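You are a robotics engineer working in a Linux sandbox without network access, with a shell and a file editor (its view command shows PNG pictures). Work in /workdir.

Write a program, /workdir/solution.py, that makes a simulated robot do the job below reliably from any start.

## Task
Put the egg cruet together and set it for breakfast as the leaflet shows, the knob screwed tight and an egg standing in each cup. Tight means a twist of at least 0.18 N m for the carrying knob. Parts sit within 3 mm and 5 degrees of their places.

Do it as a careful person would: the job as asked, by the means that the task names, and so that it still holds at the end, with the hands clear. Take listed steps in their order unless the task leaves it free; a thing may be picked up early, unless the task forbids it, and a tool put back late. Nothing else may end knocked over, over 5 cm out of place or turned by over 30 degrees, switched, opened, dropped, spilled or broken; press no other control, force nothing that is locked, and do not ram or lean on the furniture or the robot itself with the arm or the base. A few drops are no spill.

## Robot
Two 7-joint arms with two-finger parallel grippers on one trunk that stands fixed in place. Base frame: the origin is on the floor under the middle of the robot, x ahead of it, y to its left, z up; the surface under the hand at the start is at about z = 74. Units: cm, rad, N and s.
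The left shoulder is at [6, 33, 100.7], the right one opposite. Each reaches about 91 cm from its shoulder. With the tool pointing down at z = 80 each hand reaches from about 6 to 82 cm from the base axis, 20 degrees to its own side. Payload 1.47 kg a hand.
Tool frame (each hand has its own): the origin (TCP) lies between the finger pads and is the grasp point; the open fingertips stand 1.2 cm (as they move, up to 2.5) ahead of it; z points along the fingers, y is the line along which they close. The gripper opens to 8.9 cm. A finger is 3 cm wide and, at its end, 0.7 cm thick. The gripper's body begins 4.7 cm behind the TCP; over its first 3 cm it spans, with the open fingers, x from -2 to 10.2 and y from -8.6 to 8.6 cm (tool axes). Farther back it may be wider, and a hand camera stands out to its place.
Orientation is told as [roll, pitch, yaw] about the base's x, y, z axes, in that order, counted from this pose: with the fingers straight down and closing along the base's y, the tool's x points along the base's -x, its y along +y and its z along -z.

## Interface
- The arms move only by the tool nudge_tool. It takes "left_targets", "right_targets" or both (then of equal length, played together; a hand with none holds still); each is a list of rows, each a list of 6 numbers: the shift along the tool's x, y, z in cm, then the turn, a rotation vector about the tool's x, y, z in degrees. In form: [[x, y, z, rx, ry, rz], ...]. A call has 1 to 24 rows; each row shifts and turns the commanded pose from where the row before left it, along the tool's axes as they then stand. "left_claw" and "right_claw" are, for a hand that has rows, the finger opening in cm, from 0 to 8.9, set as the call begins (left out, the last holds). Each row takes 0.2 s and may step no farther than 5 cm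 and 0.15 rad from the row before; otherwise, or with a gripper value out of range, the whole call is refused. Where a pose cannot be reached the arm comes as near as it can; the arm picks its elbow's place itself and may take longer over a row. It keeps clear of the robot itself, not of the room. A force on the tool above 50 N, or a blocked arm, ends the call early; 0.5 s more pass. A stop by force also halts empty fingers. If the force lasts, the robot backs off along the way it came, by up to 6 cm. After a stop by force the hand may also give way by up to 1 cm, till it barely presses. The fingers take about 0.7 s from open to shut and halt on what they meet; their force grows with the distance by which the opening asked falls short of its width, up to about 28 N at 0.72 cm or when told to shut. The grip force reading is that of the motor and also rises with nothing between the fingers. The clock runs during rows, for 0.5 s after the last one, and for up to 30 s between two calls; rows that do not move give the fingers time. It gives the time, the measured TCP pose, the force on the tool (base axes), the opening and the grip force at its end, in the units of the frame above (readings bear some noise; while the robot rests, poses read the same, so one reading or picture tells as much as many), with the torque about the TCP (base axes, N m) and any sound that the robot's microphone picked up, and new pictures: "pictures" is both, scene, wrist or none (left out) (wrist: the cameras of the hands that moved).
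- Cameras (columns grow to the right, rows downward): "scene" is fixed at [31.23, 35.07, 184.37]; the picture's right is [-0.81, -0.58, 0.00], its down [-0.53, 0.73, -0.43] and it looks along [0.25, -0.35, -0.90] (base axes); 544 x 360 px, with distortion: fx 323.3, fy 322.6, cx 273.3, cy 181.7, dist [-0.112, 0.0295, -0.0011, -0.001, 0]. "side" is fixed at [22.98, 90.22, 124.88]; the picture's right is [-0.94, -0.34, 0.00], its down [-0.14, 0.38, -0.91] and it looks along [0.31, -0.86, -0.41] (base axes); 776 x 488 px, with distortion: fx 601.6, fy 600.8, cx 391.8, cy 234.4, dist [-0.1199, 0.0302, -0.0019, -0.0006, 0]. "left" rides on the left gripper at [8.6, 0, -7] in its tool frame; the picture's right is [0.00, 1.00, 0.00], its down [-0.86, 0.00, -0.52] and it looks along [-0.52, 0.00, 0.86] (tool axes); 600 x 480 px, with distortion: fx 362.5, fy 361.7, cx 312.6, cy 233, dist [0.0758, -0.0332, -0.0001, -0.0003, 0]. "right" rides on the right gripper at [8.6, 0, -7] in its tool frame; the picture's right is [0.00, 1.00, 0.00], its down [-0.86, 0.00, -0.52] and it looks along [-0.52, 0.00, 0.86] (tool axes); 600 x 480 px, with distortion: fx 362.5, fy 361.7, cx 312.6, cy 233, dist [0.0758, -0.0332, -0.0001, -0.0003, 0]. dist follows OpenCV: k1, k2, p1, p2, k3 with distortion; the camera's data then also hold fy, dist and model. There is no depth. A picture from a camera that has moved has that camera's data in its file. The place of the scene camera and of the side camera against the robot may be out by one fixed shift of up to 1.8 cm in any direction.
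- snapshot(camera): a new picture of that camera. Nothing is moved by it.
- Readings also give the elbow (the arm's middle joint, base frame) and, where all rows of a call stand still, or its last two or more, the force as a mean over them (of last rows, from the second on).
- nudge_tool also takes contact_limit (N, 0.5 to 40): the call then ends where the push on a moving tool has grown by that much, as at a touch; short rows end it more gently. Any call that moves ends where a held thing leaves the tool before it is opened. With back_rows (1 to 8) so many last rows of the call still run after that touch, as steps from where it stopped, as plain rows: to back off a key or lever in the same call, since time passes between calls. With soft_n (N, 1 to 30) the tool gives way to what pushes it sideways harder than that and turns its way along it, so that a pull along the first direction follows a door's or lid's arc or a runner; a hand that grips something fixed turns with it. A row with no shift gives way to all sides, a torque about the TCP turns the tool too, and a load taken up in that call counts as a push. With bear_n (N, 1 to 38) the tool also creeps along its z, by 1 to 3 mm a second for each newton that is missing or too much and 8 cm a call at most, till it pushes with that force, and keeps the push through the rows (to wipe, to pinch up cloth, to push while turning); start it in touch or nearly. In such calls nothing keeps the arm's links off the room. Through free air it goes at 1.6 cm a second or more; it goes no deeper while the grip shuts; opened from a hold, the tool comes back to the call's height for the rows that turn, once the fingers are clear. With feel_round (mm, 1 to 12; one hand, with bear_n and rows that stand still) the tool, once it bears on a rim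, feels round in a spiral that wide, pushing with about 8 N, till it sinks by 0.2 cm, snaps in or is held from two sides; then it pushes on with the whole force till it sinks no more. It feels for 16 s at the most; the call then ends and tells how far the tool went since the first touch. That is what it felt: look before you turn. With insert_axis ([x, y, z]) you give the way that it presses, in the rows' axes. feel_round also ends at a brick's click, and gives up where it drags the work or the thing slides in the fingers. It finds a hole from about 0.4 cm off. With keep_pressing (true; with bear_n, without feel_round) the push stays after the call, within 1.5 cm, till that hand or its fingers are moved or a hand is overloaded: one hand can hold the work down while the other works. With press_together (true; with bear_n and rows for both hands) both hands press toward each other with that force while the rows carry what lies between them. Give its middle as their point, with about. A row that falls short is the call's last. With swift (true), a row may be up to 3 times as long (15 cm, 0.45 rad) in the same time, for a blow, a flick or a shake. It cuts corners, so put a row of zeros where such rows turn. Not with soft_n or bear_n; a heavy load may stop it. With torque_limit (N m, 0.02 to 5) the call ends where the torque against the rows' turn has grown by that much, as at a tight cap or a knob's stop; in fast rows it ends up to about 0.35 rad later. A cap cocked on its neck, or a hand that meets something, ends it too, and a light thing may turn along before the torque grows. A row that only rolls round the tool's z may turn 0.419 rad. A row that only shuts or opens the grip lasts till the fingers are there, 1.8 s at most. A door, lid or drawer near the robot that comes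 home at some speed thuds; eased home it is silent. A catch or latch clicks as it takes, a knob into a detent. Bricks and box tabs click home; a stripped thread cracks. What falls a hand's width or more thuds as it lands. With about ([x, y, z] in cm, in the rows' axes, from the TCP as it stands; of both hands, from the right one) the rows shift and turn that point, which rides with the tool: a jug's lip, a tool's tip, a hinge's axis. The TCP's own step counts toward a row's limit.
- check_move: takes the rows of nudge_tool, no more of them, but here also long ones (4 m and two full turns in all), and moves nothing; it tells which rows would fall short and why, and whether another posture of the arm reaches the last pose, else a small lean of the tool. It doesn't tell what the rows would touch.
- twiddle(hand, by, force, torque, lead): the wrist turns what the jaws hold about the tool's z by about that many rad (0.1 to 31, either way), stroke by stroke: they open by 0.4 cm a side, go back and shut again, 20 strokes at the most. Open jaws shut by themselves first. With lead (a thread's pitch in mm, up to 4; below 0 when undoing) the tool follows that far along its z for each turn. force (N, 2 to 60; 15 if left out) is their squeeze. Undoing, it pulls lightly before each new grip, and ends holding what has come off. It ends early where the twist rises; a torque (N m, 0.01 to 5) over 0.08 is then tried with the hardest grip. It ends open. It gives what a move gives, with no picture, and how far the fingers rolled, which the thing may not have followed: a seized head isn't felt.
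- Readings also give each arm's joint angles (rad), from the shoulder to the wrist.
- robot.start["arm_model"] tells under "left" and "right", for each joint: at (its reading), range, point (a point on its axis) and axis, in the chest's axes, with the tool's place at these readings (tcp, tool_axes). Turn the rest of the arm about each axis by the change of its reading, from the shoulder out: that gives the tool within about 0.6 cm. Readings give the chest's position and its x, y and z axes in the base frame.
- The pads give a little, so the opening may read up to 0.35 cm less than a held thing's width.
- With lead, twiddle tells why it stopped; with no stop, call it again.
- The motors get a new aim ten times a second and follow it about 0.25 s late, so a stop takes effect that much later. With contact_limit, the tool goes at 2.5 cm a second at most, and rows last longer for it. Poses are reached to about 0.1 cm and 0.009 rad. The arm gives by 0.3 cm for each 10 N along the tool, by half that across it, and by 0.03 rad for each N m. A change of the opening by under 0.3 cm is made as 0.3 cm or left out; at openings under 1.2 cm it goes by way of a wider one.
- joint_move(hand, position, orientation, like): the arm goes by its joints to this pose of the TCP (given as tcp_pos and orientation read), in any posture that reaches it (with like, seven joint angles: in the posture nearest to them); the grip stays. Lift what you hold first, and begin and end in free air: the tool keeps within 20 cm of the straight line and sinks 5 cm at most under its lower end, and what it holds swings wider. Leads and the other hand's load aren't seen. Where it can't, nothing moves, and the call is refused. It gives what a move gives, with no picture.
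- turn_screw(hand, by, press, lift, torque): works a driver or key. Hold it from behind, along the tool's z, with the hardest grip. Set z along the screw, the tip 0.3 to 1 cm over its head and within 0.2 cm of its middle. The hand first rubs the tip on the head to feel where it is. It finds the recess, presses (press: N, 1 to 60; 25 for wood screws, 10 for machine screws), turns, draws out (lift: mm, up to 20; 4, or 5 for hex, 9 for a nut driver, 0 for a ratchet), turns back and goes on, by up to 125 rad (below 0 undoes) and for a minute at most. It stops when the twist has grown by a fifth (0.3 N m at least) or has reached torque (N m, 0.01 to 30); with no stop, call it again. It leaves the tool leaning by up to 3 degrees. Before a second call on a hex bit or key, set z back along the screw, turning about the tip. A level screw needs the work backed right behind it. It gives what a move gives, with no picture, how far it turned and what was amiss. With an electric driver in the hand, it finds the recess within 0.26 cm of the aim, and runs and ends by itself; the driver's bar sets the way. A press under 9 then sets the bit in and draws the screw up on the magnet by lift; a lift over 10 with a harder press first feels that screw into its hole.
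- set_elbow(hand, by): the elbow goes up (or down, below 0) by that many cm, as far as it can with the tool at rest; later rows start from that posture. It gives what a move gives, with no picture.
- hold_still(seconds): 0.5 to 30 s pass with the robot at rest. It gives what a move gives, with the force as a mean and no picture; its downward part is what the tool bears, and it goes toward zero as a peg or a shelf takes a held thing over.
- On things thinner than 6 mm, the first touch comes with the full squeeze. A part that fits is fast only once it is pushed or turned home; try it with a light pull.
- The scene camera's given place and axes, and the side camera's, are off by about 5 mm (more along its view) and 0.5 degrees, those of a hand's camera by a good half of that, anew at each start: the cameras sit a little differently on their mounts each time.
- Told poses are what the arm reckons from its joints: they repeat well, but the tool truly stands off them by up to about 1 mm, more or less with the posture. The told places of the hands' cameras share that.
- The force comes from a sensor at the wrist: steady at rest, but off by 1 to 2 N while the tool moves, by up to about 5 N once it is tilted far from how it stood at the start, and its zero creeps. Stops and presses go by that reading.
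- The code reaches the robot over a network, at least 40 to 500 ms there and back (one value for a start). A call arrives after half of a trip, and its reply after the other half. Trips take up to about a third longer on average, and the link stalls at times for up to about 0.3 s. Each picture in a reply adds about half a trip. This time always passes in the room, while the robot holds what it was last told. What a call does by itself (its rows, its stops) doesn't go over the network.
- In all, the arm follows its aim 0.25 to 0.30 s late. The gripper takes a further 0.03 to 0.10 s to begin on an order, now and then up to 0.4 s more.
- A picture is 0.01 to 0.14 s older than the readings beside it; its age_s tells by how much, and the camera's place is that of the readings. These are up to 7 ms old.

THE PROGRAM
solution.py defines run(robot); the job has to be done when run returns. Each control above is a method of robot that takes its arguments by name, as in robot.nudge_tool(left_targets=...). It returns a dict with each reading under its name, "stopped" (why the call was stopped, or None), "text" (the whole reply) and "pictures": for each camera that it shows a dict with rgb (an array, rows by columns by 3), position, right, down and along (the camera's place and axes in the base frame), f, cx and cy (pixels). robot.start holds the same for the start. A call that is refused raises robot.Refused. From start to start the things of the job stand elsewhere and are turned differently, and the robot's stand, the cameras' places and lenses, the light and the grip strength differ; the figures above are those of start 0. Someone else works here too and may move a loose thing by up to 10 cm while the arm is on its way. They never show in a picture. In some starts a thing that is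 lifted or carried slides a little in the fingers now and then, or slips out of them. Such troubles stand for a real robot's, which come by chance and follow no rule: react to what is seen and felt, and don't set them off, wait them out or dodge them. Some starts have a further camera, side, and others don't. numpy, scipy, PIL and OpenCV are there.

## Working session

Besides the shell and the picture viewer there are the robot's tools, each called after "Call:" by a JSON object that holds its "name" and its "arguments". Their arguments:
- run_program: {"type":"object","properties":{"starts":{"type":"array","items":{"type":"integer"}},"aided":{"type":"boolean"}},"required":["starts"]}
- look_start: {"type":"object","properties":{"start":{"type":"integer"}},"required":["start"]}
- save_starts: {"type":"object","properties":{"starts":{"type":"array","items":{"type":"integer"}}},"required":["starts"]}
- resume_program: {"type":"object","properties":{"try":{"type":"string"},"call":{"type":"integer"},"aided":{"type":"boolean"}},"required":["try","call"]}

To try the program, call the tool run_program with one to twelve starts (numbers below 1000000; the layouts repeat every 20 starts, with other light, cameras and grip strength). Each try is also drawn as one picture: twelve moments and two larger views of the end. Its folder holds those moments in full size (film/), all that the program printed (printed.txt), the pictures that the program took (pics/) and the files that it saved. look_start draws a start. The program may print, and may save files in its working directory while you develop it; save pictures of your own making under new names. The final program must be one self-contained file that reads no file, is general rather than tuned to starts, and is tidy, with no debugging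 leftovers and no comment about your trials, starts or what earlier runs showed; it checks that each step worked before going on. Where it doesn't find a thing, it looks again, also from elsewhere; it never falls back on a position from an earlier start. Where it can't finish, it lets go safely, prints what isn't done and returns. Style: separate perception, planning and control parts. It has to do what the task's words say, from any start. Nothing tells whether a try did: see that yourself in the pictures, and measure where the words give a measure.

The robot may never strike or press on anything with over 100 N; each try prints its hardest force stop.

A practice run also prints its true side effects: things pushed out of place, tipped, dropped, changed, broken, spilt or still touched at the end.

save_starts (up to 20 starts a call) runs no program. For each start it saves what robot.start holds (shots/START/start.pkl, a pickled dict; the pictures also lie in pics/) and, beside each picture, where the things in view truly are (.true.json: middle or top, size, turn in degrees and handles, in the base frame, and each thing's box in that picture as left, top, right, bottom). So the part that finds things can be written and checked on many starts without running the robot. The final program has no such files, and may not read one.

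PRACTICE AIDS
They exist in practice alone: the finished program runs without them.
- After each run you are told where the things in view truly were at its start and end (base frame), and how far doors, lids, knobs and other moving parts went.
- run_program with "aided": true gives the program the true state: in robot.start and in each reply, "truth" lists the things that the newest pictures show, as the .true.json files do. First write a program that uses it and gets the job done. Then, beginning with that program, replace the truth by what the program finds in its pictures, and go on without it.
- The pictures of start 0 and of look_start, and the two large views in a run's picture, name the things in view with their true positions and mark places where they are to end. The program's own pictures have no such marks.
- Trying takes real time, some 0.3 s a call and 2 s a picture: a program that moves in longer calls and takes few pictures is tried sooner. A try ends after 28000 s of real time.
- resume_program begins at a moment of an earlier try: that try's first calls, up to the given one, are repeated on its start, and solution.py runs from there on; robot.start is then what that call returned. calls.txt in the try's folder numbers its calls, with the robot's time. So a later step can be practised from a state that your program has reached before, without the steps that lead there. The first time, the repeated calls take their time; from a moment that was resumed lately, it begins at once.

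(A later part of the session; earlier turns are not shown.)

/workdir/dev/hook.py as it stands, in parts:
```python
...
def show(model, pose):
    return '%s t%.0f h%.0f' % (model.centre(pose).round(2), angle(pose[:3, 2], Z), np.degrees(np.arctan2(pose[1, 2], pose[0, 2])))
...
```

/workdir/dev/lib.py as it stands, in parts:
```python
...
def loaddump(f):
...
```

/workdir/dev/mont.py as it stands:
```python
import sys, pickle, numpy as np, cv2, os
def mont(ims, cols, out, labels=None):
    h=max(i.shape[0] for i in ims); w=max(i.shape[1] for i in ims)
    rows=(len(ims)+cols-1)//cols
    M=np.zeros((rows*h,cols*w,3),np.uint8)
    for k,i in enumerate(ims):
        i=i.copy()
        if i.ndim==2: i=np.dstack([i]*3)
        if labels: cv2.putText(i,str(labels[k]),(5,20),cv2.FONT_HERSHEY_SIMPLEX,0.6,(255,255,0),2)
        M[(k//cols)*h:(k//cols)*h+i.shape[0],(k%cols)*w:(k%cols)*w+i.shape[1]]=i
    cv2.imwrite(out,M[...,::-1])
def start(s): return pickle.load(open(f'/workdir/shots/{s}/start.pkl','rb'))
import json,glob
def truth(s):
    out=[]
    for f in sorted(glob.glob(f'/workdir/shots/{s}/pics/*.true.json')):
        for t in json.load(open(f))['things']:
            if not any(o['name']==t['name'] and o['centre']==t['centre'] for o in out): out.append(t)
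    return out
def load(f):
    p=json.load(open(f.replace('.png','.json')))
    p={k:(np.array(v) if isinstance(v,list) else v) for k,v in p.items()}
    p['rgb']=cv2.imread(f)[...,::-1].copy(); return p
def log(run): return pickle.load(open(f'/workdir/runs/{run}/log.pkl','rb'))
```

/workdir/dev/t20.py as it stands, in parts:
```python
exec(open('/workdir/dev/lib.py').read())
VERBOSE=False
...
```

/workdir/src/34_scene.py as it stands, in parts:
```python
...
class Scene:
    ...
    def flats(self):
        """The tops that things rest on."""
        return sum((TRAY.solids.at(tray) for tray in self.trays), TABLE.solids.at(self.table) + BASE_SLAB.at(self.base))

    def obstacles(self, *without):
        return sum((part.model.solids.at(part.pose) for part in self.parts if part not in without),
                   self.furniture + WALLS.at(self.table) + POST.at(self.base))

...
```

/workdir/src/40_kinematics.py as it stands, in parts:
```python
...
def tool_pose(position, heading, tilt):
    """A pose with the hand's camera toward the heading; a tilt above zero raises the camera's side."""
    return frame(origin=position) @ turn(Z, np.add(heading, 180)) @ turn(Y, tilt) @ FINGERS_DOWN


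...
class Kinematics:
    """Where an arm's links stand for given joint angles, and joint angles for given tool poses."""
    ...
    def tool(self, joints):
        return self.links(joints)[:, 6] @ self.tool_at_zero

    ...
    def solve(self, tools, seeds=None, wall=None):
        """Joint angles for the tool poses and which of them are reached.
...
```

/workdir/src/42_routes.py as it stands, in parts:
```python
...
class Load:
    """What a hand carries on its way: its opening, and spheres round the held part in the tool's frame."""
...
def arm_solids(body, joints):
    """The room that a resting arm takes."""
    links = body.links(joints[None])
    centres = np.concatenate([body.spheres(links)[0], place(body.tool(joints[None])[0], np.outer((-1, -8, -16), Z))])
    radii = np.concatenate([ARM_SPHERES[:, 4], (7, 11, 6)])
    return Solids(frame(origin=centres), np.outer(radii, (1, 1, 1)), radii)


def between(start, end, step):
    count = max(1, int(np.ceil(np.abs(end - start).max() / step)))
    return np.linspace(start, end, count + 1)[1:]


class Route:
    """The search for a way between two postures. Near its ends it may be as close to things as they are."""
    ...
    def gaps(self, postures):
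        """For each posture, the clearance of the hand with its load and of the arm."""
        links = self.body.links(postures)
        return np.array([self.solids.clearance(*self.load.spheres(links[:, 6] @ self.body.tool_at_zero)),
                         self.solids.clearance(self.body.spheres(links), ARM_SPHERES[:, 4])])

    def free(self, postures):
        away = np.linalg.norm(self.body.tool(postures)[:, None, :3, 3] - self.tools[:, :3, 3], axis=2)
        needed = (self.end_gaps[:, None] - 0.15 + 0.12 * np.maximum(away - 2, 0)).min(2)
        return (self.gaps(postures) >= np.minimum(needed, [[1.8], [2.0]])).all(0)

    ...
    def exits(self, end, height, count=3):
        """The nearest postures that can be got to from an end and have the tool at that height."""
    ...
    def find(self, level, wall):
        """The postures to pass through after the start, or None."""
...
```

```bash
cd /workdir; cat src/40_kinematics.py src/42_routes.py src/44_grips.py src/46_transfers.py
```

```text
# ======================================================================================
# Planning
# ======================================================================================

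FINGERS_DOWN = turn(Y, 180)


def tool_pose(position, heading, tilt):
    """A pose with the hand's camera toward the heading; a tilt above zero raises the camera's side."""
    return frame(origin=position) @ turn(Z, np.add(heading, 180)) @ turn(Y, tilt) @ FINGERS_DOWN


def wrapped(angles):
    return (angles + np.pi) % (2 * np.pi) - np.pi


class Kinematics:
    """Where an arm's links stand for given joint angles, and joint angles for given tool poses."""

    def __init__(self, start, hand):
        model = start["arm_model"][hand]
        chest = frame(np.transpose(start["chest axes"]), start["chest position"])
        self.side = 1 if hand == "left" else -1
        self.limits = np.array(model["range"]) + [0.08, -0.08]
        self.limits[3] = 0.45, 2.9
        self.set_axes(place(chest, model["point"]), unit(model["axis"]) @ chest[:3, :3].T)
        to_zero = self.links(-np.array([model["at"]]))[0]
        self.set_axes(np.einsum("jab,jb->ja", to_zero[:, :3, :3], self.points) + to_zero[:, :3, 3],
                      np.einsum("jab,jb->ja", to_zero[:, :3, :3], self.axes))
        tool_axes = Rotation.from_matrix(np.transpose(model["tool_axes"])).as_matrix()
        self.tool_at_zero = to_zero[6] @ chest @ frame(tool_axes, model["tcp"])
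        self.shoulder = np.array([*self.points[0, :2], self.points[1, 2]])
        self.sphere_links = ARM_SPHERES[:, 0].astype(int)
        self.sphere_centres = self.shoulder + ARM_SPHERES[:, 1:4] * [1, self.side, 1]

    def set_axes(self, points, axes):
        self.points, self.axes = points, axes
        twists = np.zeros((7, 4, 4))
        twists[:, :3, :3], twists[:, :3, 3] = np.cross(np.eye(3), axes[:, None]), np.cross(points, axes)
        self.twists, self.twists_squared = twists, twists @ twists

    def links(self, joints):
        turns = np.eye(4) + np.sin(joints)[..., None, None] * self.twists \
            + (1 - np.cos(joints))[..., None, None] * self.twists_squared
        for k in range(1, 7):
            turns[:, k] = turns[:, k - 1] @ turns[:, k]
        return turns

    def tool(self, joints):
        return self.links(joints)[:, 6] @ self.tool_at_zero

    def spheres(self, links):
        links = links[:, self.sphere_links]
        return (links[..., :3, :3] @ self.sphere_centres[..., None])[..., 0] + links[..., :3, 3]

    def stretch(self, tools):
        """The share of the arm's length that these tool poses take at the least."""
        axis = tools[..., :3, 2]
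        way = tools[..., :3, 3] - WRIST_BEHIND * axis - self.shoulder
        along = (way * axis).sum(-1)
        return np.hypot(along, np.linalg.norm(way - along[..., None] * axis, axis=-1) - WRIST_ASIDE) / ARM_LENGTH

    def first_guess(self, tools):
        way = tools[:, :3, 3] - WRIST_BEHIND * tools[:, :3, 2] - self.shoulder
        bearing = np.arctan2(way[:, 1], way[:, 0])
        joints = np.tile([0, 0.3, 0, 1.6, 0, 1.0, 0], (len(tools), 1))
        joints[:, 0] = bearing * self.axes[0, 2]
        axes = np.swapaxes(self.tool(joints)[:, :3, :3], 1, 2) @ tools[:, :3, :3]
        roll = np.arctan2(axes[:, 1, 0] - axes[:, 0, 1], axes[:, 0, 0] + axes[:, 1, 1])
        joints[:, 6] = roll * (self.axes[6] @ self.tool_at_zero[:3, 2])
        return joints

    def solve(self, tools, seeds=None, wall=None):
        """Joint angles for the tool poses and which of them are reached.

        From seeds the joints move as little as they can, as they do in a nudge. Otherwise the arm
        takes an easy posture that keeps off the wall, which stands at that y.
        """
        joints = self.first_guess(tools) if seeds is None else np.array(np.broadcast_to(seeds, (len(tools), 7)))
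        ease = np.array([0, 0, 1e-3, 0, 1e-4, 0, 0]) * (seeds is None)
        for _ in range(24 if seeds is None else 10):
            links = self.links(joints)
            axes = (links[..., :3, :3] @ self.axes[..., None])[..., 0]
            points = (links[..., :3, :3] @ self.points[..., None])[..., 0] + links[..., :3, 3]
            now = links[:, 6] @ self.tool_at_zero
            error = np.hstack([(tools - now)[:, :3, 3] / 25, np.cross(now[:, :3, :3], tools[:, :3, :3], axis=1).sum(2) / 2])
            jacobian = np.concatenate([np.cross(axes, now[:, None, :3, 3] - points) / 25, axes], 2)
            normal = jacobian @ np.swapaxes(jacobian, 1, 2) + np.diag(ease + 5e-4)
            pull = (jacobian @ error[..., None])[..., 0] - ease * joints
            if wall is not None:
                centres = self.spheres(links)
                short = np.maximum(wall + 4 + ARM_SPHERES[:, 4] - centres[..., 1], 0)
                levers = np.cross(axes[:, :, None], centres[:, None] - points[:, :, None])[..., 1] \
                    * (np.arange(7)[:, None] <= self.sphere_links) * (short[:, None] > 0)
                normal += 5e-5 * levers @ np.swapaxes(levers, 1, 2)
                pull += 5e-5 * (levers @ short[..., None])[..., 0]
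            step = np.linalg.solve(normal, pull[..., None])[..., 0]
            joints += step * np.minimum(1, 0.45 / (np.abs(step).max(1, keepdims=True) + 1e-9))
            joints[:, :6] = np.clip(joints[:, :6], *self.limits[:6].T)
        if seeds is None:
            joints[:, 6] = wrapped(joints[:, 6])
            return self.solve(tools, joints)
        facing = (now[:, :3, :3] * tools[:, :3, :3]).sum((1, 2)) > 2.9
        return joints, (np.abs(error).max(1) < 0.002) & facing & (np.abs(joints[:, 6]) < self.limits[6, 1] - 0.1)

    def awkwardness(self, joints):
        """A cost for postures near full stretch, near the wrist's dead point or far twisted."""
        elbow, (twist, bend, spin) = joints[:, 3], np.abs(joints[:, 4:].T)
        return 2 * ramp(-elbow, -1.15, -0.85) + 12 * ramp(-elbow, -0.85, -0.55) + ramp(elbow, 2.5, 2.85) \
            + ramp(-bend, -0.35, 0) + 0.3 * twist + 0.1 * spin + ramp(spin, 2.4, 2.9)


@dataclass
class Load:
    """What a hand carries on its way: its opening, and spheres round the held part in the tool's frame."""
    width: float
    centres: np.ndarray = field(default_factory=lambda: np.zeros((0, 3)))

    def spheres(self, tools):
        centres = np.concatenate([hand_centres(self.width), self.centres])
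        return place(tools, centres), np.concatenate([HAND_RADII, np.full(len(self.centres), 0.2)])


def arm_solids(body, joints):
    """The room that a resting arm takes."""
    links = body.links(joints[None])
    centres = np.concatenate([body.spheres(links)[0], place(body.tool(joints[None])[0], np.outer((-1, -8, -16), Z))])
    radii = np.concatenate([ARM_SPHERES[:, 4], (7, 11, 6)])
    return Solids(frame(origin=centres), np.outer(radii, (1, 1, 1)), radii)


def between(start, end, step):
    count = max(1, int(np.ceil(np.abs(end - start).max() / step)))
    return np.linspace(start, end, count + 1)[1:]


class Route:
    """The search for a way between two postures. Near its ends it may be as close to things as they are."""

    def __init__(self, body, start, goal, load, solids):
        self.body, self.load, self.solids = body, load, solids
        self.ends = np.array([start, goal])
        self.tools, self.end_gaps = body.tool(self.ends), self.gaps(self.ends)

    def gaps(self, postures):
        """For each posture, the clearance of the hand with its load and of the arm."""
        links = self.body.links(postures)
        return np.array([self.solids.clearance(*self.load.spheres(links[:, 6] @ self.body.tool_at_zero)),
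                         self.solids.clearance(self.body.spheres(links), ARM_SPHERES[:, 4])])

    def free(self, postures):
        away = np.linalg.norm(self.body.tool(postures)[:, None, :3, 3] - self.tools[:, :3, 3], axis=2)
        needed = (self.end_gaps[:, None] - 0.15 + 0.12 * np.maximum(away - 2, 0)).min(2)
        return (self.gaps(postures) >= np.minimum(needed, [[1.8], [2.0]])).all(0)

    def clear(self, first, second):
        return all(self.free(between(first, second, step)).all() for step in (0.15, 0.02))

    def exits(self, end, height, count=3):
        """The nearest postures that can be got to from an end and have the tool at that height."""
        joints, tool = self.ends[end], self.tools[end]
        leans = turn(unit(np.cross(Z, self.body.shoulder - tool[:3, 3])), (0, 12, 25)) @ frame(tool[:3, :3])
        spots = lattice(span(8, 4), span(8, 4)) + (*tool[:2, 3], height)
        postures, reached = self.body.solve(products(frame(origin=spots), leans), joints)
        costs = np.repeat(np.linalg.norm(spots - tool[:3, 3], axis=1), len(leans)) + 8 * np.abs(postures - joints).max(1)
        ranked = [postures[k] for k in costs.argsort() if reached[k]]
        return list(islice((posture for posture in ranked if self.clear(joints, posture)), count))

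    def options(self, level, wall):
        """Strings of postures to go by, the lowest and shortest first."""
        yield []
        exits = [[]], [[]]
        for rise in (0.5, 4, 8, 13, 19):
            exits = [[[]] + [[posture] for posture in self.exits(end, self.tools[:, 2, 3].max() + rise)] for end in (0, 1)]
            yield from sorted((first + last for first in exits[0] for last in exits[1] if first or last), key=len)
        hubs = tool_pose([(x, self.body.side * y, level + 32) for x, y in ((42, 22), (42, 8), (50, 22))], 0, 0)
        for hub in self.body.solve(hubs, wall=wall)[0]:
            yield from (first + [np.append(hub[:6], spin)] + last
                        for spin in self.ends[:, 6] for first in exits[0] for last in exits[1])

    def find(self, level, wall):
        """The postures to pass through after the start, or None."""
        for option in self.options(level, wall):
            legs = list(zip([self.ends[0]] + option, option + [self.ends[1]]))
            if all(self.clear(*leg) for leg in sorted(legs, key=lambda leg: -np.abs(leg[1] - leg[0]).max())):
                return np.concatenate([between(*leg, 1.2) for leg in legs])
        return None


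@dataclass
class Grip:
    """A way to hold a thing: the tool's pose in the thing's frame. An exact grip will do for the final placing."""
    tool: np.ndarray
    width: float
    cost: float
    exact: bool


def pad_spots(width, spots):
    """The tool's poses, with their costs, that bring spots of the pads (x, inset from the tip) to the origin."""
    return [(FINGERS_DOWN @ shift(x=-x, z=inset - fingertip(width)), cost) for x, inset, cost in spots]


def crosswise(height, width, spots, steepest=45, spin=0, cost=0.0, pitches=span(135, 15)):
    """Grips that close square to the thing's z, at that height; those pitched up to steepest are exact."""
    return [Grip(shift(z=height) @ turn(Z, spin) @ turn(Y, pitch) @ spot, width, cost + extra + 0.5 * (0 < pitch <= 60),
                 abs(pitch) <= steepest)
            for pitch in pitches for spot, extra in pad_spots(width, spots)]


def endwise(model, inset):
    """Grips on the two ends, which serve only to fetch a lying thing."""
    return [Grip(shift(z=model.height / 2) @ turn(X, side) @ spot, model.height, extra, False)
            for side in (-90, 90) for spot, extra in pad_spots(model.height, [(0, inset, 1.5), (0, 0.3, 2.5)])]


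DEEP, SHALLOW, CORNERS = [(0, 1.5, 0)], [(0, 0.7, 0.4)], [(-0.7, 0.6, 0.9), (0.7, 0.6, 0.9)]
TIPS = [(0, 0, 0), (-1.35, 0.05, 0.6), (1.35, 0.05, 0.6)]
GRIPS = {
    COLUMN: crosswise(4.6, 2.4, DEEP + SHALLOW + CORNERS, 30) + endwise(COLUMN, 0.7),
    BAR: crosswise(0.5, 2.6, [(0, 0.25, 0)], spin=90, pitches=(0,))
    + crosswise(0.5, 2.6, [(-1.0, 0.15, 1.5), (1.0, 0.15, 1.5)], spin=90, pitches=span(30, 10))
    + [Grip(shift(y=y, z=0.5) @ turn(Z, 90) @ spot, 2.6, cost, False)
       for y in (-4.5, 4.5) for spot, cost in pad_spots(2.6, [(0, 0.25, 1)])],
    KNOB: crosswise(4.45, 2.8, [(0, 1.0, 0)], 0) + crosswise(4.45, 2.8, [(0, 0.5, 0.5)] + CORNERS, -1) + endwise(KNOB, 0.6),
    CUP: crosswise(4.25, 4.9, DEEP + SHALLOW + CORNERS) + crosswise(0.4, 3.4, SHALLOW, -1, cost=1.5)
    + endwise(CUP, 1.2),
    EGG: crosswise(2.62, 4.2, TIPS) + crosswise(2.9, 4.15, TIPS, cost=1.5, pitches=span(45, 15))
    + crosswise(2.6, 4.25, [(0, 1.0, 0)] + CORNERS, -1) + endwise(EGG, 1.0),
    POT: crosswise(3.7, 2.9, DEEP + SHALLOW + CORNERS) + endwise(POT, 0.7),
    SPOON: crosswise(10.2, 0.7, [(0, 1.3, 0), (-0.5, 1.3, 0.2), (0.5, 1.3, 0.2)], 30, 90, pitches=span(45, 15))
    + crosswise(6.3, 0.7, [(0, 0.12, 2), (-1.1, 0.12, 2.5), (1.1, 0.12, 2.5)], -1),
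}


BACK_OFF, LEAST_PLAY, TRANSFER_COST = 6.0, 0.7, 5.0


@dataclass
class Reach:
    """How a hand stands at a place: the tool's pose and the arm's joints."""
    cost: float
    tool: np.ndarray
    joints: np.ndarray


@dataclass
class Transfer:
    """One move of a part by one hand."""
    body: Kinematics
    grip: Grip
    source: Place
    pick: Reach
    target: Place
    put: Reach

    @property
    def cost(self):
        return TRANSFER_COST + self.grip.cost + self.pick.cost + self.put.cost


class Planner:
    """Finds a string of transfers, with stops in between to change grip or hand, that brings a part to a goal."""

    def __init__(self, scene, bodies, part, ignored=(), grips=None):
        self.scene, self.bodies, self.part, self.model = scene, bodies, part, part.model
        cups = [cup for cup in scene.parts if part.model is EGG and cup.model is CUP and scene.seat_of(CUP, cup.pose)]
        self.flats = sum((CUP.solids.at(cup.pose) for cup in cups), scene.flats())
        self.obstacles = scene.obstacles(part, *cups, *ignored)
        self.grips = grips or GRIPS[part.model]
        self.known = {}

    def hand_gaps(self, tools, widths, rise):
        """The hand's least gap to other things on its way in and out, and its gap to the tops."""
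        spheres = place(tools, hand_centres(widths))
        floor = self.flats.clearance(spheres, HAND_RADII)
        gaps = np.where(floor > 0.08, 1.5, 0)
        for back, up in ((0, 0), (1.5, 0), (3.5, 0), (BACK_OFF, 0), (0, 1.5), (0, 3), (0, 0.7 * rise), (0, rise)):
            open_ = gaps > 0.1
            moved_ = spheres[open_] + (up * Z - back * tools[open_, :3, 2])[:, None]
            gaps[open_] = np.minimum(gaps[open_], self.obstacles.clearance(moved_, HAND_RADII, 1.5))
        return gaps, floor

    def arm_costs(self, body, tools, rise):
        """Postures for the tool poses, with a cost that is infinite where the arm can't work there."""
        joints, fine = body.solve(tools, wall=self.scene.wall)
        costs = body.awkwardness(joints)
        for ends in (tools, tools @ shift(z=-BACK_OFF), shift(z=rise) @ tools):
            postures, reached = body.solve(ends, joints)
            gaps = (self.flats + self.obstacles).clearance(body.spheres(body.links(postures)), ARM_SPHERES[:, 4])
            fine &= reached & (gaps > 1.0) & (np.abs(postures - joints).max(1) < 0.9)
            costs = np.maximum(costs, body.awkwardness(postures) + ramp(-gaps, -3, -1))
        return joints, np.where(fine, costs, np.inf)

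    def reaches(self, station):
        """The best reach at the station for each arm and grip that have one."""
        if station in self.known:
            return self.known[station]
        usable = [k for k, grip in enumerate(self.grips) if grip.exact or not station.name]
        numbers = np.tile(usable, len(self.model.twins))
        tools = products(station.pose @ self.model.twins, [self.grips[k].tool for k in usable])
        tilts, slopes = angle(tools[:, :3, 2], -Z), np.abs(tools[:, 2, 1])
        keep = (tilts < 80) & (slopes < 0.62)
        numbers, tools, costs = numbers[keep], tools[keep], (0.6 * (tilts / 45) ** 2 + 3 * slopes)[keep]
        widths = np.array([self.grips[k].width + LEAST_PLAY for k in numbers])
        gaps, floor = self.hand_gaps(tools, widths, station.rise)
        costs += 4 * ramp(-gaps, -1.2, -0.1) ** 2 + ramp(-floor, -0.35, -0.08)
        best = self.known[station] = {}
        for body in self.bodies:
            rows = np.flatnonzero((gaps > 0.1) & (body.stretch(tools) < 1))
            joints, extras = self.arm_costs(body, tools[rows], station.rise) if len(rows) else ((), ())
            for row, posture, extra in zip(rows, joints, extras):
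                key, cost = (body, numbers[row]), costs[row] + extra
                if cost < (best[key].cost if key in best else np.inf):
                    best[key] = Reach(cost, tools[row], posture)
        return best

    def opening(self, grip, reach, station):
        """The opening that leaves most room both to the part and to its neighbours."""
        plays = np.array([2.4, 1.8, 1.2, LEAST_PLAY])
        gaps, _ = self.hand_gaps(np.tile(reach.tool, (len(plays), 1, 1)), grip.width + plays, station.rise)
        return grip.width + plays[np.minimum(gaps, plays / 2).argmax()]

    def transfer(self, source, target):
        """The best single move between two stations, as a list that is empty if there is none."""
        picks = self.reaches(source)
        puts = self.reaches(target) if picks else {}
        options = [Transfer(key[0], self.grips[key[1]], source, picks[key], target, puts[key])
                   for key in picks if key in puts]
        return sorted(options, key=lambda option: option.cost)[:1]

    def free_spots(self):
        """Level, roomy spots before the base: toward the left, in the middle and toward the right."""
        middle = self.scene.base[:3, 3]
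        spots = middle + lattice(np.arange(-27, 9, 1.5), span(39, 1.5))
        spots[:, 2] = self.scene.ground(spots)
        level = np.all([self.scene.ground(spots + 4.5 * way) == spots[:, 2] for way in turn(Z, span(180, 45))[:, :3, 0]], 0)
        spots = spots[level & (spots[:, 2] < middle[2] - 0.3)]
        room = np.minimum(self.obstacles.distances(spots + 1.5 * Z).min(0), 9)
        return [spots[(room - 0.15 * np.linalg.norm(spots - (middle[0] - 15, y, middle[2]), axis=1)).argmax()]
                for y in (middle[1] + 14, middle[1] / 2, middle[1] - 14)]

    def stops(self):
        """Stations where the part can wait: those where it stands, and those where it lies."""
        spots = [shift(*spot) for spot in self.free_spots()]
        standing = [holder for holder in self.scene.holders
                    if holder.model is self.model and self.scene.vacant(holder, self.part)]
        if self.model is SPOON:
            standing += [Place(SPOON, holder.pose @ turn(Z, 90), holder.depth) for holder in standing]
        if self.model.stands:
            standing = [Place(self.model, spot) for spot in spots]
        lying = self.model.resting(self.model.rests[1:2] if self.model.turned else self.model.rests[:1], 45)
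        return standing, [Place(self.model, pose) for pose in products(spots, lying)]

    def plan(self, source, goal):
        """The cheapest string of transfers that is found, or an empty one."""
        def total(string):
            return sum(step.cost for step in string) if string else np.inf

        best, (standing, lying) = self.transfer(source, goal), self.stops()
        for stops in ([[stop] for stop in standing], [[stop] for stop in lying],
                      [[first, second] for first in lying + standing for second in standing]):
            if stops and total(best) > (len(stops[0]) + 1) * (TRANSFER_COST + 2.5):
                for between_ in stops:
                    string = []
                    for leg in zip([source] + between_, between_ + [goal]):
                        string = (step := self.transfer(*leg)) and string + step
                        if not string:
                            break
                    best = min(best, string, key=total)
        return best


def viewpoints(scene, body, joints, part, count=2):
    """Tool poses and postures from which a hand's camera has a part well in sight, and what they cost together."""
    leans = np.concatenate([np.eye(4)[None], products(turn(Z, np.arange(0, 360, 45)), turn(Y, (20, 40)))])
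    spots = products(products(leans, FINGERS_DOWN @ turn(Z, np.arange(0, 360, 45))), shift(z=(-11, -15, -20)))
    tools, blockers = shift(*part.centre) @ spots, scene.obstacles(part)
    solids = scene.flats() + scene.obstacles()
    tools = tools[(body.stretch(tools) < 0.99) & (solids.clearance(*Load(FULL_OPENING).spheres(tools)) > 2.5)]
    if not len(tools):
        return [], np.inf
    postures, fine = body.solve(tools, wall=scene.wall)
    fine &= solids.clearance(body.spheres(body.links(postures)), ARM_SPHERES[:, 4]) > 2.5
    rays = place(tools, CAMERA[:3, 3]) - part.centre
    points = place(part.pose, part.model.hull[::len(part.model.hull) // 40])
    blockers = blockers[blockers.distances(part.centre)[:, 0] < 14]
    hidden = np.array([blockers.block(points, part.centre + ray).mean() for ray in rays])
    costs = np.where(fine, 0.7 * body.awkwardness(postures) + 4 * hidden + np.abs(angle(rays, Z) - 42) / 25
                     + 0.15 * (np.linalg.norm(rays, axis=1) - 20), np.inf)
    chosen, total = [], 0
    for _ in range(count):
        ranks = costs + 0.1 * np.abs(postures - joints).sum(1)
        best = ranks.argmin()
        if np.isfinite(costs[best]):
            chosen.append((tools[best], postures[best]))
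        total, joints = total + costs[best], postures[best]
        costs += 4 * (1 - np.sin(np.radians(angle(rays * [1, 1, 0], rays[best] * [1, 1, 0])))) \
            + 3 * ramp(-angle(rays, rays[best]), -50, -20)
    return chosen, total
```

```bash
cd /workdir; cat src/50_control.py src/52_arms.py; cat dev/hook.py dev/build.py dev/ed.py dev/sm.py dev/lg
```

```text
# ======================================================================================
# Control
# ======================================================================================


class Trouble(Exception):
    """A step went wrong; looking again and starting it afresh may help."""


class Arm:
    """One arm with its hand and camera. Poses are in the frame that its camera's data are told in."""

    def __init__(self, robot, hand):
        self.robot, self.hand = robot, hand
        self.body = Kinematics(robot.start, hand)
        self.mount, self.offset, self.bias = np.eye(4), np.zeros(3), np.zeros(3)
        self.hold = None
        self.take(robot.start)

    def take(self, reply):
        readings = {key.removeprefix(self.hand + "_"): value for key, value in reply.items()}
        axes = Rotation.from_euler("xyz", readings["orientation"]).as_matrix()
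        self.pose = frame(axes, readings["tcp_pos"] + self.bias + self.offset) @ FINGERS_DOWN
        self.joints = np.array(readings["joint angles"])
        self.width = readings["gripper_width"]
        self.force, self.torque = np.array(readings["force"]), np.array(readings["ft_torque"])
        self.stopped = reply.get("stopped")
        return reply

    def call(self, control, **arguments):
        try:
            reply = self.take(getattr(self.robot, control)(**arguments))
        except self.robot.Refused as refusal:
            raise Trouble(f"{control} was refused: {refusal}") from refusal
        if self.hold and (self.width < self.hold.width / 2 or "left the tool" in (self.stopped or "")):
            dbg('SLIP', self.hold.width, self.width, self.pose[:3, 3])  #DBG
            part, self.hold = self.hold.part, None
            raise Trouble(f"the {part.model.name} slipped out of the fingers")
        return reply

    def nudge(self, rows, claw=None, **options):
        if claw is not None:
            options[self.hand + "_claw"] = float(np.clip(claw, 0, FULL_OPENING))
        return self.call("nudge_tool", **{self.hand + "_targets": np.asarray(rows, float).tolist()}, **options)

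    def rows(self, start, target, pace):
        way, rotation = (target - start)[:3, 3], start[:3, :3].T @ rotation_between(start, target)
        count = int(max(1, np.ceil(np.linalg.norm(way) / pace), np.ceil(np.linalg.norm(rotation) / 0.1)))
        axes = start[:3, :3] @ Rotation.from_rotvec(np.outer(np.arange(count) / count, rotation)).as_matrix()
        return np.hstack([way @ axes, np.tile(np.degrees(rotation), (count, 1))]) / count

    def glide(self, *legs, **options):
        """Move the tool straight along (target, cm per row) legs; tells whether it got there unstopped."""
        starts = [self.pose] + [target for target, _ in legs]
        rows = np.concatenate([self.rows(start, *leg) for start, leg in zip(starts, legs)])
        for first in range(0, len(rows), 24):
            self.nudge(rows[first:first + 24], **options)
            if self.stopped:
                return False
        return True

    def swing(self, joints, target=None):
        """Go by the joints to a posture; the target is the tool's exact pose there."""
        target = self.body.tool(joints[None])[0] if target is None else target
        orientation = Rotation.from_matrix((target @ FINGERS_DOWN)[:3, :3]).as_euler("xyz")
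        self.call("joint_move", hand=self.hand, position=(target[:3, 3] - self.bias - self.offset).tolist(),
                  orientation=orientation.tolist(), like=joints.tolist())
        if self.stopped:
            raise Trouble(f"the {self.hand} arm was stopped: {self.stopped}")

    def set_opening(self, width):
        self.nudge(np.zeros((1, 6)), width)

    def view_of(self, picture):
        view = View(picture, self.mount, self.offset)
        tool = view.told @ inverse(CAMERA)
        self.bias += (tool - self.pose)[:3, 3]
        self.pose = tool
        view.hand = finger_solids(self.width).at(tool)
        return view

    def look(self, opening=None):
        return self.view_of(self.nudge(np.zeros((1, 6)), opening, pictures="wrist")["pictures"][self.hand])

    @property
    def load(self):
        hold = self.hold
        return Load(self.width, place(hold.pose, hold.part.model.hull[::19])) if hold else Load(self.width)


class Arms:
    """Both arms, of which one is at work while the other keeps out of its way."""

    def __init__(self, left, right, scene):
        self.left, self.right, self.scene = left, right, scene
        self.busy = right

    def __iter__(self):
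        return iter((self.left, self.right))

    def travel(self, arm, target, joints=None):
        """Go through free air to a pose, in a posture like the given one."""
        scene, other = self.scene, self.right if arm is self.left else self.left
        if self.busy is other:
            self.park(other)
        self.busy = arm
        (joints,), (reached,) = arm.body.solve(target[None], joints, scene.wall if joints is None else None)
        if not reached:
            raise Trouble("a pose is out of reach")
        solids = scene.flats() + scene.obstacles(arm.hold and arm.hold.part) + arm_solids(other.body, other.joints)
        route = Route(arm.body, arm.joints, joints, arm.load, solids).find(scene.level, scene.wall)
        if route is None:
            dbg('no route', arm.hand, arm.joints, joints, target[:3, 3])  #DBG
            raise Trouble("there is no clear way")
        for posture in route[:-1]:
            arm.swing(posture)
        arm.swing(joints, target)

    def park(self, arm):
        self.travel(arm, tool_pose((40, arm.body.side * 33 + 3, self.scene.level + 28), 0, 0))
        self.busy = None

    def draw_up(self, arm):
        """Lift an empty hand out from among the things, whose places may have changed."""
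        rise = self.scene.level + 18 - arm.pose[2, 3]
        inward = unit((arm.body.shoulder - arm.pose[:3, 3]) * [1, 1, 0])
        options = frame(origin=rise * Z + np.outer((0, 1.5, 3, 5), inward)) @ arm.pose
        if rise > 0:
            arm.glide((options[arm.body.solve(options, arm.joints)[1].argmax()], 1.0), contact_limit=12)

    def tour(self, arm, stops):
        """Pictures from those of the stops, each a pose with its posture or None, that the arm can get to."""
        views = []
        for pose, joints in stops:
            try:
                self.travel(arm, pose, joints)
            except Trouble as trouble:
                dbg('tour', trouble)  #DBG
                if arm.stopped:
                    raise
                continue
            if arm.width < FULL_OPENING - 0.3:
                arm.set_opening(FULL_OPENING)
            views.append(arm.look())
        return views


# ---- development hook (never in the final file) ----
import os, pickle, time, sys
np.set_printoptions(suppress=True, linewidth=200, precision=2)
_LOG = None; _TRUTH = []; _CLOCK = [0]; _N = [0]; _PICS = [0]
def dbg(*a):
    s = ' '.join('%.2f' % x if isinstance(x, (float, np.floating)) else str(x) for x in a)
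    if _LOG: print('[%d %.0f %.0f]' % (_N[0], _CLOCK[0], time.process_time()), s, file=_LOG, flush=True)
    elif VERBOSE: print(s)
VERBOSE = True
def show(model, pose):
    return '%s t%.0f h%.0f' % (model.centre(pose).round(2), angle(pose[:3, 2], Z), np.degrees(np.arctan2(pose[1, 2], pose[0, 2])))
_NAMES = {'column': 'wooden column', 'cup': 'egg cup', 'egg': 'boiled egg', 'spoon': 'egg spoon'}
def err(model, pose):
    c = [t for t in _TRUTH if t['name'].endswith(model.name)]
    if not c: return ''
    t = min(c, key=lambda t: np.linalg.norm(t['centre'] - model.centre(pose)))
    return 'ERR %s truth tilt %s' % ((model.centre(pose) - t['centre']).round(2), t['tilt'])
_D = [0]
def dump(name, views, scene, part=None, pose=None, base=None):
    if not _LOG: return
    sol = lambda s: (s.poses, s.halves, s.roundings)
    out = [dict(pic=v._pic, pose=v.pose, told=v.told, hand=sol(v.hand)) for v in views]
    pickle.dump(dict(views=out, base=scene.base, table=scene.table, trays=scene.trays, furn=sol(scene.furniture), parts=[(p.model.name, p.pose) for p in scene.parts if p is not part],
                     part=part and (part.model.name, part.pose), pose=pose, basefit=base, truth=list(_TRUTH)), open('d%03d_%s.pkl' % (_N[0], name), 'wb'))
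def desc(t):
    return '%s:%.1f+%.1f+%.1f(t%.0f>%.0f)%s'%('L' if t.body.side>0 else 'R',t.grip.cost,t.pick.cost,t.put.cost,angle(t.pick.tool[:3,2],-Z),angle(t.put.tool[:3,2],-Z),'' if t.target.name else '@t%.0f'%angle(t.target.pose[:3,2],Z))
_view_init = View.__init__
def _vi(self, picture, *a, **k):
    _view_init(self, picture, *a, **k); self._pic = picture
View.__init__ = _vi
class Spy:
    def __init__(s, robot): s.r = robot; s.start = robot.start; s.Refused = robot.Refused
    def __getattr__(s, name):
        def f(**k):
            _N[0] += 1
            try: r = getattr(s.r, name)(**k)
            except s.Refused as e: dbg('REFUSED', name, e); raise
            _CLOCK[0] = r.get('clock', _CLOCK[0])
            if r.get('truth') is not None and r.get('pictures'): _TRUTH[:] = r['truth']
            extra = [l for l in r.get('text', '').split('\n') if l and not l.startswith(('clock', 'left_', 'right_', 'chest', 'truth', 'left joints', 'right joints'))]
            if r.get('stopped') or any('sound' in e or 'hear' in e for e in extra) or name == 'twiddle' or k.get('feel_round'): dbg('   >>', name, str(r.get('stopped')).split('; the comm')[0].replace('the force on the tool changed by as much as was asked', 'touch'), '|', ' | '.join(e for e in extra if not e.startswith('stopped'))[:200])
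            return r
        return f
def hooked(main):
    def run(robot):
        global _LOG
        _LOG = open('log.txt', 'w')
        try:
            import re; from json import load as _l; from glob import glob as _g
            s = int(re.search(r'start(\d+)', os.getcwd()).group(1)) % 20
            _TRUTH[:] = [t for f in _g(f'/workdir/shots/{s}/pics/*.true.json') for t in _l(open(f))['things']]
        except Exception as e: dbg('no truth', e)
        try: main(Spy(robot))
        except Exception:
            import traceback; dbg(traceback.format_exc()); print('CRASH', traceback.format_exc()[-300:])
        dbg('end')
    return run
import glob,sys
src=''.join(open(f).read() for f in sorted(glob.glob('/workdir/src/*.py')))
if sys.argv[1:]==['final']:
    src=''.join(l for l in src.splitlines(True) if not l.rstrip().endswith('#DBG'))
    open('/workdir/solution.py','w').write(src.rstrip()+'\n')
else:
    src+=open('/workdir/dev/hook.py').read()
    for f in sys.argv[1:]: src+=open(f).read()
    src+='\nrun = hooked(run)\n'
    open('/workdir/solution.py','w').write(src)
compile(open('/workdir/solution.py').read(),'solution.py','exec')
def rep(name, old, new, count=1):
    import glob
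    p=glob.glob(f'/workdir/src/{name}*.py')[0]; s=open(p).read()
    assert old in s, (name, old[:60])
    open(p,'w').write(s.replace(old,new) if count==0 else s.replace(old,new,count))
def cut(name, a, b, new):
    import glob
    p=glob.glob(f'/workdir/src/{name}*.py')[0]; s=open(p).read()
    i=s.index(a); j=s.index(b,i) if b else len(s)
    open(p,'w').write(s[:i]+new+s[j:])
"""compact summary of runs: sm.py RUN [starts...]"""
import sys,glob,re
for d in sorted(glob.glob(f'/workdir/runs/{sys.argv[1]}*')):
    s=d.split('start')[-1]
    if sys.argv[2:] and s not in sys.argv[2:]: continue
    out=[];cur=''
    for l in open(d+'/log.txt'):
        m=re.match(r'\[(\d+) (\d+) (\d+)\] (.*)',l)
        if not m: continue
        n,t=m[1],m[4]; nums=lambda x:[float(v) for v in re.findall(r'-?\d+\.\d*',x)]
        if t.startswith('plan'):
            name=t[5:t.index('[')].strip()
            if name!=cur: out.append('\n  %s@%s:'%(name,n)); cur=name
            first=re.search(r"'(.):.*?\((t\d+>\d+)\)(@t\d+)?",t); out.append('%s%s%s'%(first[1],first[2][1:],first[3] or '') if first else 'NOPLAN')
        elif t.startswith('lowered'): out.append('l%.2f'%nums(t)[2])
        elif t.startswith('pushed'): out.append('p%.2f'%nums(t)[2])
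        elif t.startswith('felt'): out.append('f(%.2f,%.2f,%.2f)'%tuple(nums(t)[:3]))
        elif t.startswith('deviation'): v=nums(t[t.index('['):]); out.append('d(%.2f,%.1f%s)'%(v[0],v[1],',%.0f'%v[2] if v[2]-v[1]>2 else ''))
        elif t.startswith('follow') and 'SLID' in t: v=nums(t); out.append('SLID@%s(%.2f,%.0f)'%(n,max(map(abs,v[:6])),max(map(abs,v[6:9]))))
        elif t.startswith('TROUBLE'): out.append('!!@%s %s;'%(n,t[8:70]))
        elif t.startswith(('gone','way down','tour','free_hand','no route','REFUSED','Traceback','width','end','shift','blocker','review')): out.append('<%s>'%re.sub(' +',' ',t)[:90] if not t.startswith('end') else 'END %s calls %ss cpu %s'%(n,m[2],m[3]))
        elif '>> twiddle' in t: out.append('tw%.1f'%nums(t)[0])
        elif t.startswith('   >>') and not re.search('touch|sank|None|left the tool',t): out.append('<<%s>>'%t[6:110])
    print('=== start',s,' '.join(out))
#!/bin/bash
# lg RUN [pattern]
f=$(ls -d /workdir/runs/$1* | head -1)/log.txt
grep -E "${2:-.}" $f | grep -v "] found\|] confirm" | sed -e 's/nudge_tool stopped in row//; s/(left hand)//; s/(right hand)//; s/it sank and bears again, or is held from two sides/sank/; s/tool went since the first touch//; s/truth tilt/tt/; s/  */ /g; s/\[ /[/g; s/ \]/]/g' | cut -c1-${W:-210}
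```

```bash
cd /workdir; ls runs | tail -8; for d in runs/017*; do echo $d; grep -E "REFUSED|no route|tour" $d/log.txt | cut -c1-220; done; ls runs/017*0/ | head -20; cat dev/lib.py
```

```text
011_start0
012_start0
013_start0
014_start0
015_start0
016_start0
017_start0
017_start2
runs/017_start0
[485 1070 91] REFUSED joint_move it found no way there; nothing moved
[485 1070 91] tour joint_move was refused: it found no way there; nothing moved
[490 1090 92] no route left [0.85 0.75 0.06 1.49 0.89 0.5  0.17] [-0.09 -0.47 -0.    2.33  0.    1.28 -0.09] [ 40.    36.   102.02]
[490 1090 92] tour there is no clear way
[490 1090 92] no route left [0.85 0.75 0.06 1.49 0.89 0.5  0.17] [-0.09 -0.47 -0.    2.33  0.    1.28 -0.09] [ 40.    36.   102.02]
[490 1090 92] tour there is no clear way
[686 1464 127] REFUSED joint_move it found no way there; nothing moved
[686 1464 127] tour joint_move was refused: it found no way there; nothing moved
runs/017_start2
[374 818 56] REFUSED joint_move it found no way there; nothing moved
[374 818 56] tour joint_move was refused: it found no way there; nothing moved
[533 1117 82] REFUSED joint_move it found no way there; nothing moved
[533 1117 82] tour joint_move was refused: it found no way there; nothing moved
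calls.txt
d079_inspect.pkl
d083_ready.pkl
d086_held.pkl
d090_aim.pkl
d103_inspect.pkl
d109_inspect.pkl
d111_ready.pkl
d114_held.pkl
d119_aim.pkl
d130_inspect.pkl
d138_inspect.pkl
d142_ready.pkl
d145_held.pkl
d214_inspect.pkl
d222_inspect.pkl
d228_ready.pkl
d231_held.pkl
d240_aim.pkl
d252_inspect.pkl
import glob as _g, os as _o
for _f in sorted(_g.glob('/workdir/src/*.py')): exec(compile(open(_f).read(),_f,'exec'))
exec(open("/workdir/dev/hook.py").read())
from mont import mont, start, truth, load, log
np.set_printoptions(suppress=True,linewidth=200,precision=3)
def crop(v,c,r,out=300,pts=(),cols=((255,0,0),(0,255,0),(0,255,255))):
    uv,d=v.project(np.array(c,float)); R=r*v.focal[0]/d; k=R*2/out
    M=np.array([[k,0,uv[0]-R],[0,k,uv[1]-R]])
    im=np.clip(cv2.warpAffine(v.image,M,(out,out),flags=cv2.INTER_CUBIC|cv2.WARP_INVERSE_MAP),0,255).astype(np.uint8)
    for P,col in zip(pts,cols):
        for q in (v.project(P)[0]-(uv-R))/k:
            if 0<=q[0]<out-2 and 0<=q[1]<out-2: im[int(q[1]+.5):int(q[1]+.5)+2,int(q[0]+.5):int(q[0]+.5)+2]=col
    return im
def outline(shapes,pose,v):
    out=[]
    for s in shapes:
        P,T,ok=s.edges(place(inverse(pose),v.eye)[None]); out.append(place(pose,P[0][ok[0]]))
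    return np.concatenate(out)
import pickle, glob
def survey(s):
    f=glob.glob(f'/workdir/runs/00[78]_start{s}/survey.pkl')[0]
    d=pickle.load(open(f,'rb')); views=[]
    for o in d['views']:
        v=View(o['pic']); v.pose=o['pose']; v.told=o['told']; v.hand=Solids(*o['hand']); views.append(v)
    sc=Scene.__new__(Scene); sc.filled={}; sc.set_base(d['base']); sc.trays=[]; sc.holders=[]; sc.furniture=NOTHING; sc.parts=[]
    _TRUTH[:]=truth(s%20)
    return views,sc
def plane(v,o,u,w,ur,vr,res,step=1,gain=1):
    us=np.arange(ur[0],ur[1],res); vs=np.arange(vr[1],vr[0],-res)
    W,U=np.meshgrid(vs,us,indexing='ij'); P=np.asarray(o)+U[...,None]*np.asarray(u)+W[...,None]*np.asarray(w)
    im=np.clip(gain*cv2.remap(v.image,v.project(P)[0].astype(np.float32),None,cv2.INTER_CUBIC),0,255).astype(np.uint8)
    for a in np.arange(np.ceil(ur[0]/step)*step,ur[1],step):
        c=int(round((a-ur[0])/res))
        if c<im.shape[1]: im[::6,c]=(0,255,255); cv2.putText(im,'%g'%a,(c+1,im.shape[0]-3),0,0.4,(255,0,0),1)
    for a in np.arange(np.ceil(vr[0]/step)*step,vr[1],step):
        r=int(round((vr[1]-a)/res))
        if r<im.shape[0]: im[r,::6]=(0,255,255); cv2.putText(im,'%g'%a,(1,r-1),0,0.4,(255,0,0),1)
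    return im
MODELS={m.name:m for m in STOCK}
def loaddump(f):
    d=pickle.load(open(f,'rb')); views=[]
    for o in d['views']:
        v=View(o['pic']); v.pose=o['pose']; v.told=o['told']; v.hand=Solids(*o['hand']); views.append(v)
    sc=Scene.__new__(Scene); sc.filled={}; sc.set_base(d['base']); sc.table=d['table']; sc.trays=d['trays']; sc.furniture=Solids(*d['furn'])
    sc.holders=[h.at(sc.trays[-1]) for h in TRAY_HOLDERS]; sc.parts=[Part(MODELS[n],p) for n,p in d['parts']]
    part=d['part'] and Part(MODELS[d['part'][0]],d['part'][1])
    _TRUTH[:]=d['truth']
    return views,sc,part,d
def seen(model,pose,v,blockers=NOTHING):
    P=outline(model.shapes,pose,v); return P[v.sees(P,blockers)]
```

```bash
cd /workdir; sed -n 480,492p runs/017_start0/calls.txt | cut -c1-420; echo; sed -n 683,688p runs/017_start0/calls.txt | cut -c1-420; echo; sed -n 372,376p runs/017_start2/calls.txt | cut -c1-420; echo;  sed -n 531,535p runs/017_start2/calls.txt | cut -c1-420; grep -E "^\[(47[5-9]|48.|49.) " runs/017_start0/log.txt | cut -c1-200
```

```text
480 1063.6 s nudge_tool
481 1065.7 s joint_move
482 1067.6 s joint_move
483 1069.6 s joint_move
484 1070.4 s nudge_tool
485 1083.3 s joint_move
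486 1085.1 s joint_move
487 1086.9 s joint_move
488 1088.7 s joint_move
489 1089.5 s nudge_tool
490 1094.1 s nudge_tool
491 1097.0 s joint_move
492 1098.6 s nudge_tool

683 1462.2 s nudge_tool
684 1464.3 s joint_move
685 1466.2 s joint_move
686 1468.0 s joint_move
687 1470.7 s joint_move
688 1472.3 s nudge_tool

372 816.0 s nudge_tool
373 817.9 s joint_move
374 820.8 s joint_move
375 822.4 s joint_move
376 823.2 s nudge_tool

531 1116.9 s joint_move
532 1118.6 s joint_move
533 1120.3 s joint_move
534 1122.2 s joint_move
535 1123.0 s nudge_tool
[475 1057 79]    >> nudge_tool stopped in row 12 (left hand): touch | 
[475 1057 79] lowered [-0.14 -0.07 -0.11] [-0.3  0.1 -1.7] 4.15
[484 1070 79] locate egg [68.12  5.85 79.76] t3 h-35 q 0.84 0.97 1.2 ERR [ 0.02 -0.25  0.06] truth tilt 3
[484 1070 80] base [-0.01  0.04] -0.13 q 0.87 0.67
[484 1070 80] drift cup [ 0.08 -0.12  0.  ] q 0.67 1.29
[484 1070 80] deviation egg 2 [0.13 2.9  2.9 ] [-0.11  0.05  0.06]
[485 1070 91] REFUSED joint_move it found no way there; nothing moved
[485 1070 91] tour joint_move was refused: it found no way there; nothing moved
[490 1090 92] no route left [0.85 0.75 0.06 1.49 0.89 0.5  0.17] [-0.09 -0.47 -0.    2.33  0.    1.28 -0.09] [ 40.    36.   102.02]
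[490 1090 92] tour there is no clear way
[490 1090 92] no route left [0.85 0.75 0.06 1.49 0.89 0.5  0.17] [-0.09 -0.47 -0.    2.33  0.    1.28 -0.09] [ 40.    36.   102.02]
[490 1090 92] tour there is no clear way
[490 1090 92] TROUBLE the egg is not where it was
[491 1094 92] LOOK AGAIN
```

```bash
cd /workdir/dev; cat > t21.py <<'E'
exec(open('/workdir/dev/lib.py').read())
views,sc,part,d=loaddump('/workdir/runs/017_start0/d484_inspect.pkl')
sc.parts.append(part)
st=start(0)
L=Kinematics(st,'left'); R=Kinematics(st,'right')
j=np.array([0.85,0.75,0.06,1.49,0.89,0.5,0.17]); g=np.array([-0.09,-0.47,0,2.33,0,1.28,-0.09])
print(L.tool(j[None])[0])
rj=R.solve(tool_pose((40,-30,sc.level+28),0,0)[None],wall=sc.wall)[0][0]
solids=sc.flats()+sc.obstacles()+arm_solids(R,rj)
r=Route(L,j,g,Load(8.9),solids)
print(r.end_gaps)
print(r.find(sc.level,sc.wall))
for rise in (0.5,4,8,13,19): print(rise,[len(r.exits(e,r.tools[:,2,3].max()+rise)) for e in (0,1)])
ps=between(j,g,0.05); print(np.c_[r.gaps(ps).T, r.free(ps), L.tool(ps)[:,:3,3]])
for p in sc.parts: print(p.model.name, show(p.model,p.pose))
E
python t21.py
```

```text
[[  1.      0.     -0.001  48.315]
 [ -0.     -0.765  -0.644 -27.047]
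 [ -0.001   0.644  -0.765  85.369]
 [  0.      0.      0.      1.   ]]
[[-0.412  3.   ]
 [ 3.     2.956]]
None
0.5 [0, 3]
4 [0, 3]
8 [0, 3]
13 [0, 3]
19 [0, 3]
[[  0.3     3.      1.     49.647 -24.948  86.841]
 [ -0.865   3.      0.     50.858 -22.733  88.244]
 [  0.744   3.      1.     51.941 -20.412  89.576]
 [  2.627   3.      1.     52.891 -17.995  90.835]
 [  3.      3.      1.     53.704 -15.493  92.022]
 [  3.      3.      1.     54.376 -12.916  93.136]
 [  3.      3.      1.     54.904 -10.274  94.179]
 [  3.      3.      1.     55.285  -7.58   95.15 ]
 [  3.      3.      1.     55.518  -4.844  96.049]
 [  3.      3.      1.     55.601  -2.076  96.88 ]
 [  3.      3.      1.     55.533   0.713  97.641]
 [  3.      3.      1.     55.315   3.511  98.336]
 [  3.      3.      1.     54.947   6.307  98.966]
 [  3.      3.      1.     54.43    9.092  99.531]
 [  3.      3.      1.     53.767  11.854 100.036]
 [  3.      3.      1.     52.96   14.583 100.48 ]
 [  3.      3.      1.     52.012  17.269 100.868]
 [  3.      3.      1.     50.927  19.902 101.2  ]
 [  3.      3.      1.     49.709  22.472 101.478]
 [  3.      3.      1.     48.363  24.97  101.707]
 [  3.      3.      1.     46.895  27.387 101.887]
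 [  3.      3.      1.     45.312  29.715 102.02 ]
 [  3.      3.      1.     43.618  31.945 102.111]
 [  3.      3.      1.     41.823  34.069 102.16 ]
 [  3.      2.956   1.     39.934  36.082 102.169]]
spoon bar [63.41  2.3  81.09] t0 h-180
spoon [ 74.54 -28.15  80.56] t1 h-162
spoon [ 74.53 -23.64  80.56] t1 h-151
spoon [ 74.5  -19.15  80.48] t1 h-135
spoon [ 74.48 -14.65  80.44] t1 h-171
egg [ 74.34 -44.7   76.11] t89 h-28
egg [68.07 -1.26 79.75] t2 h-10
egg [ 48.22 -34.33  76.84] t1 h28
cup [68.09 -1.26 77.1 ] t0 h-44
cup [58.79  5.8  77.1 ] t0 h-139
cup [68.21  5.86 77.1 ] t0 h45
cup [58.73 -1.25 77.1 ] t0 h129
column [63.36  2.3  78.15] t0 h-151
pot [ 68.26 -34.5   77.62] t0 h-35
pot [ 62.42 -23.67  77.62] t0 h152
knob [63.48  2.29 84.34] t1 h-158
egg [68.15  5.89 79.7 ] t0 h-148
```

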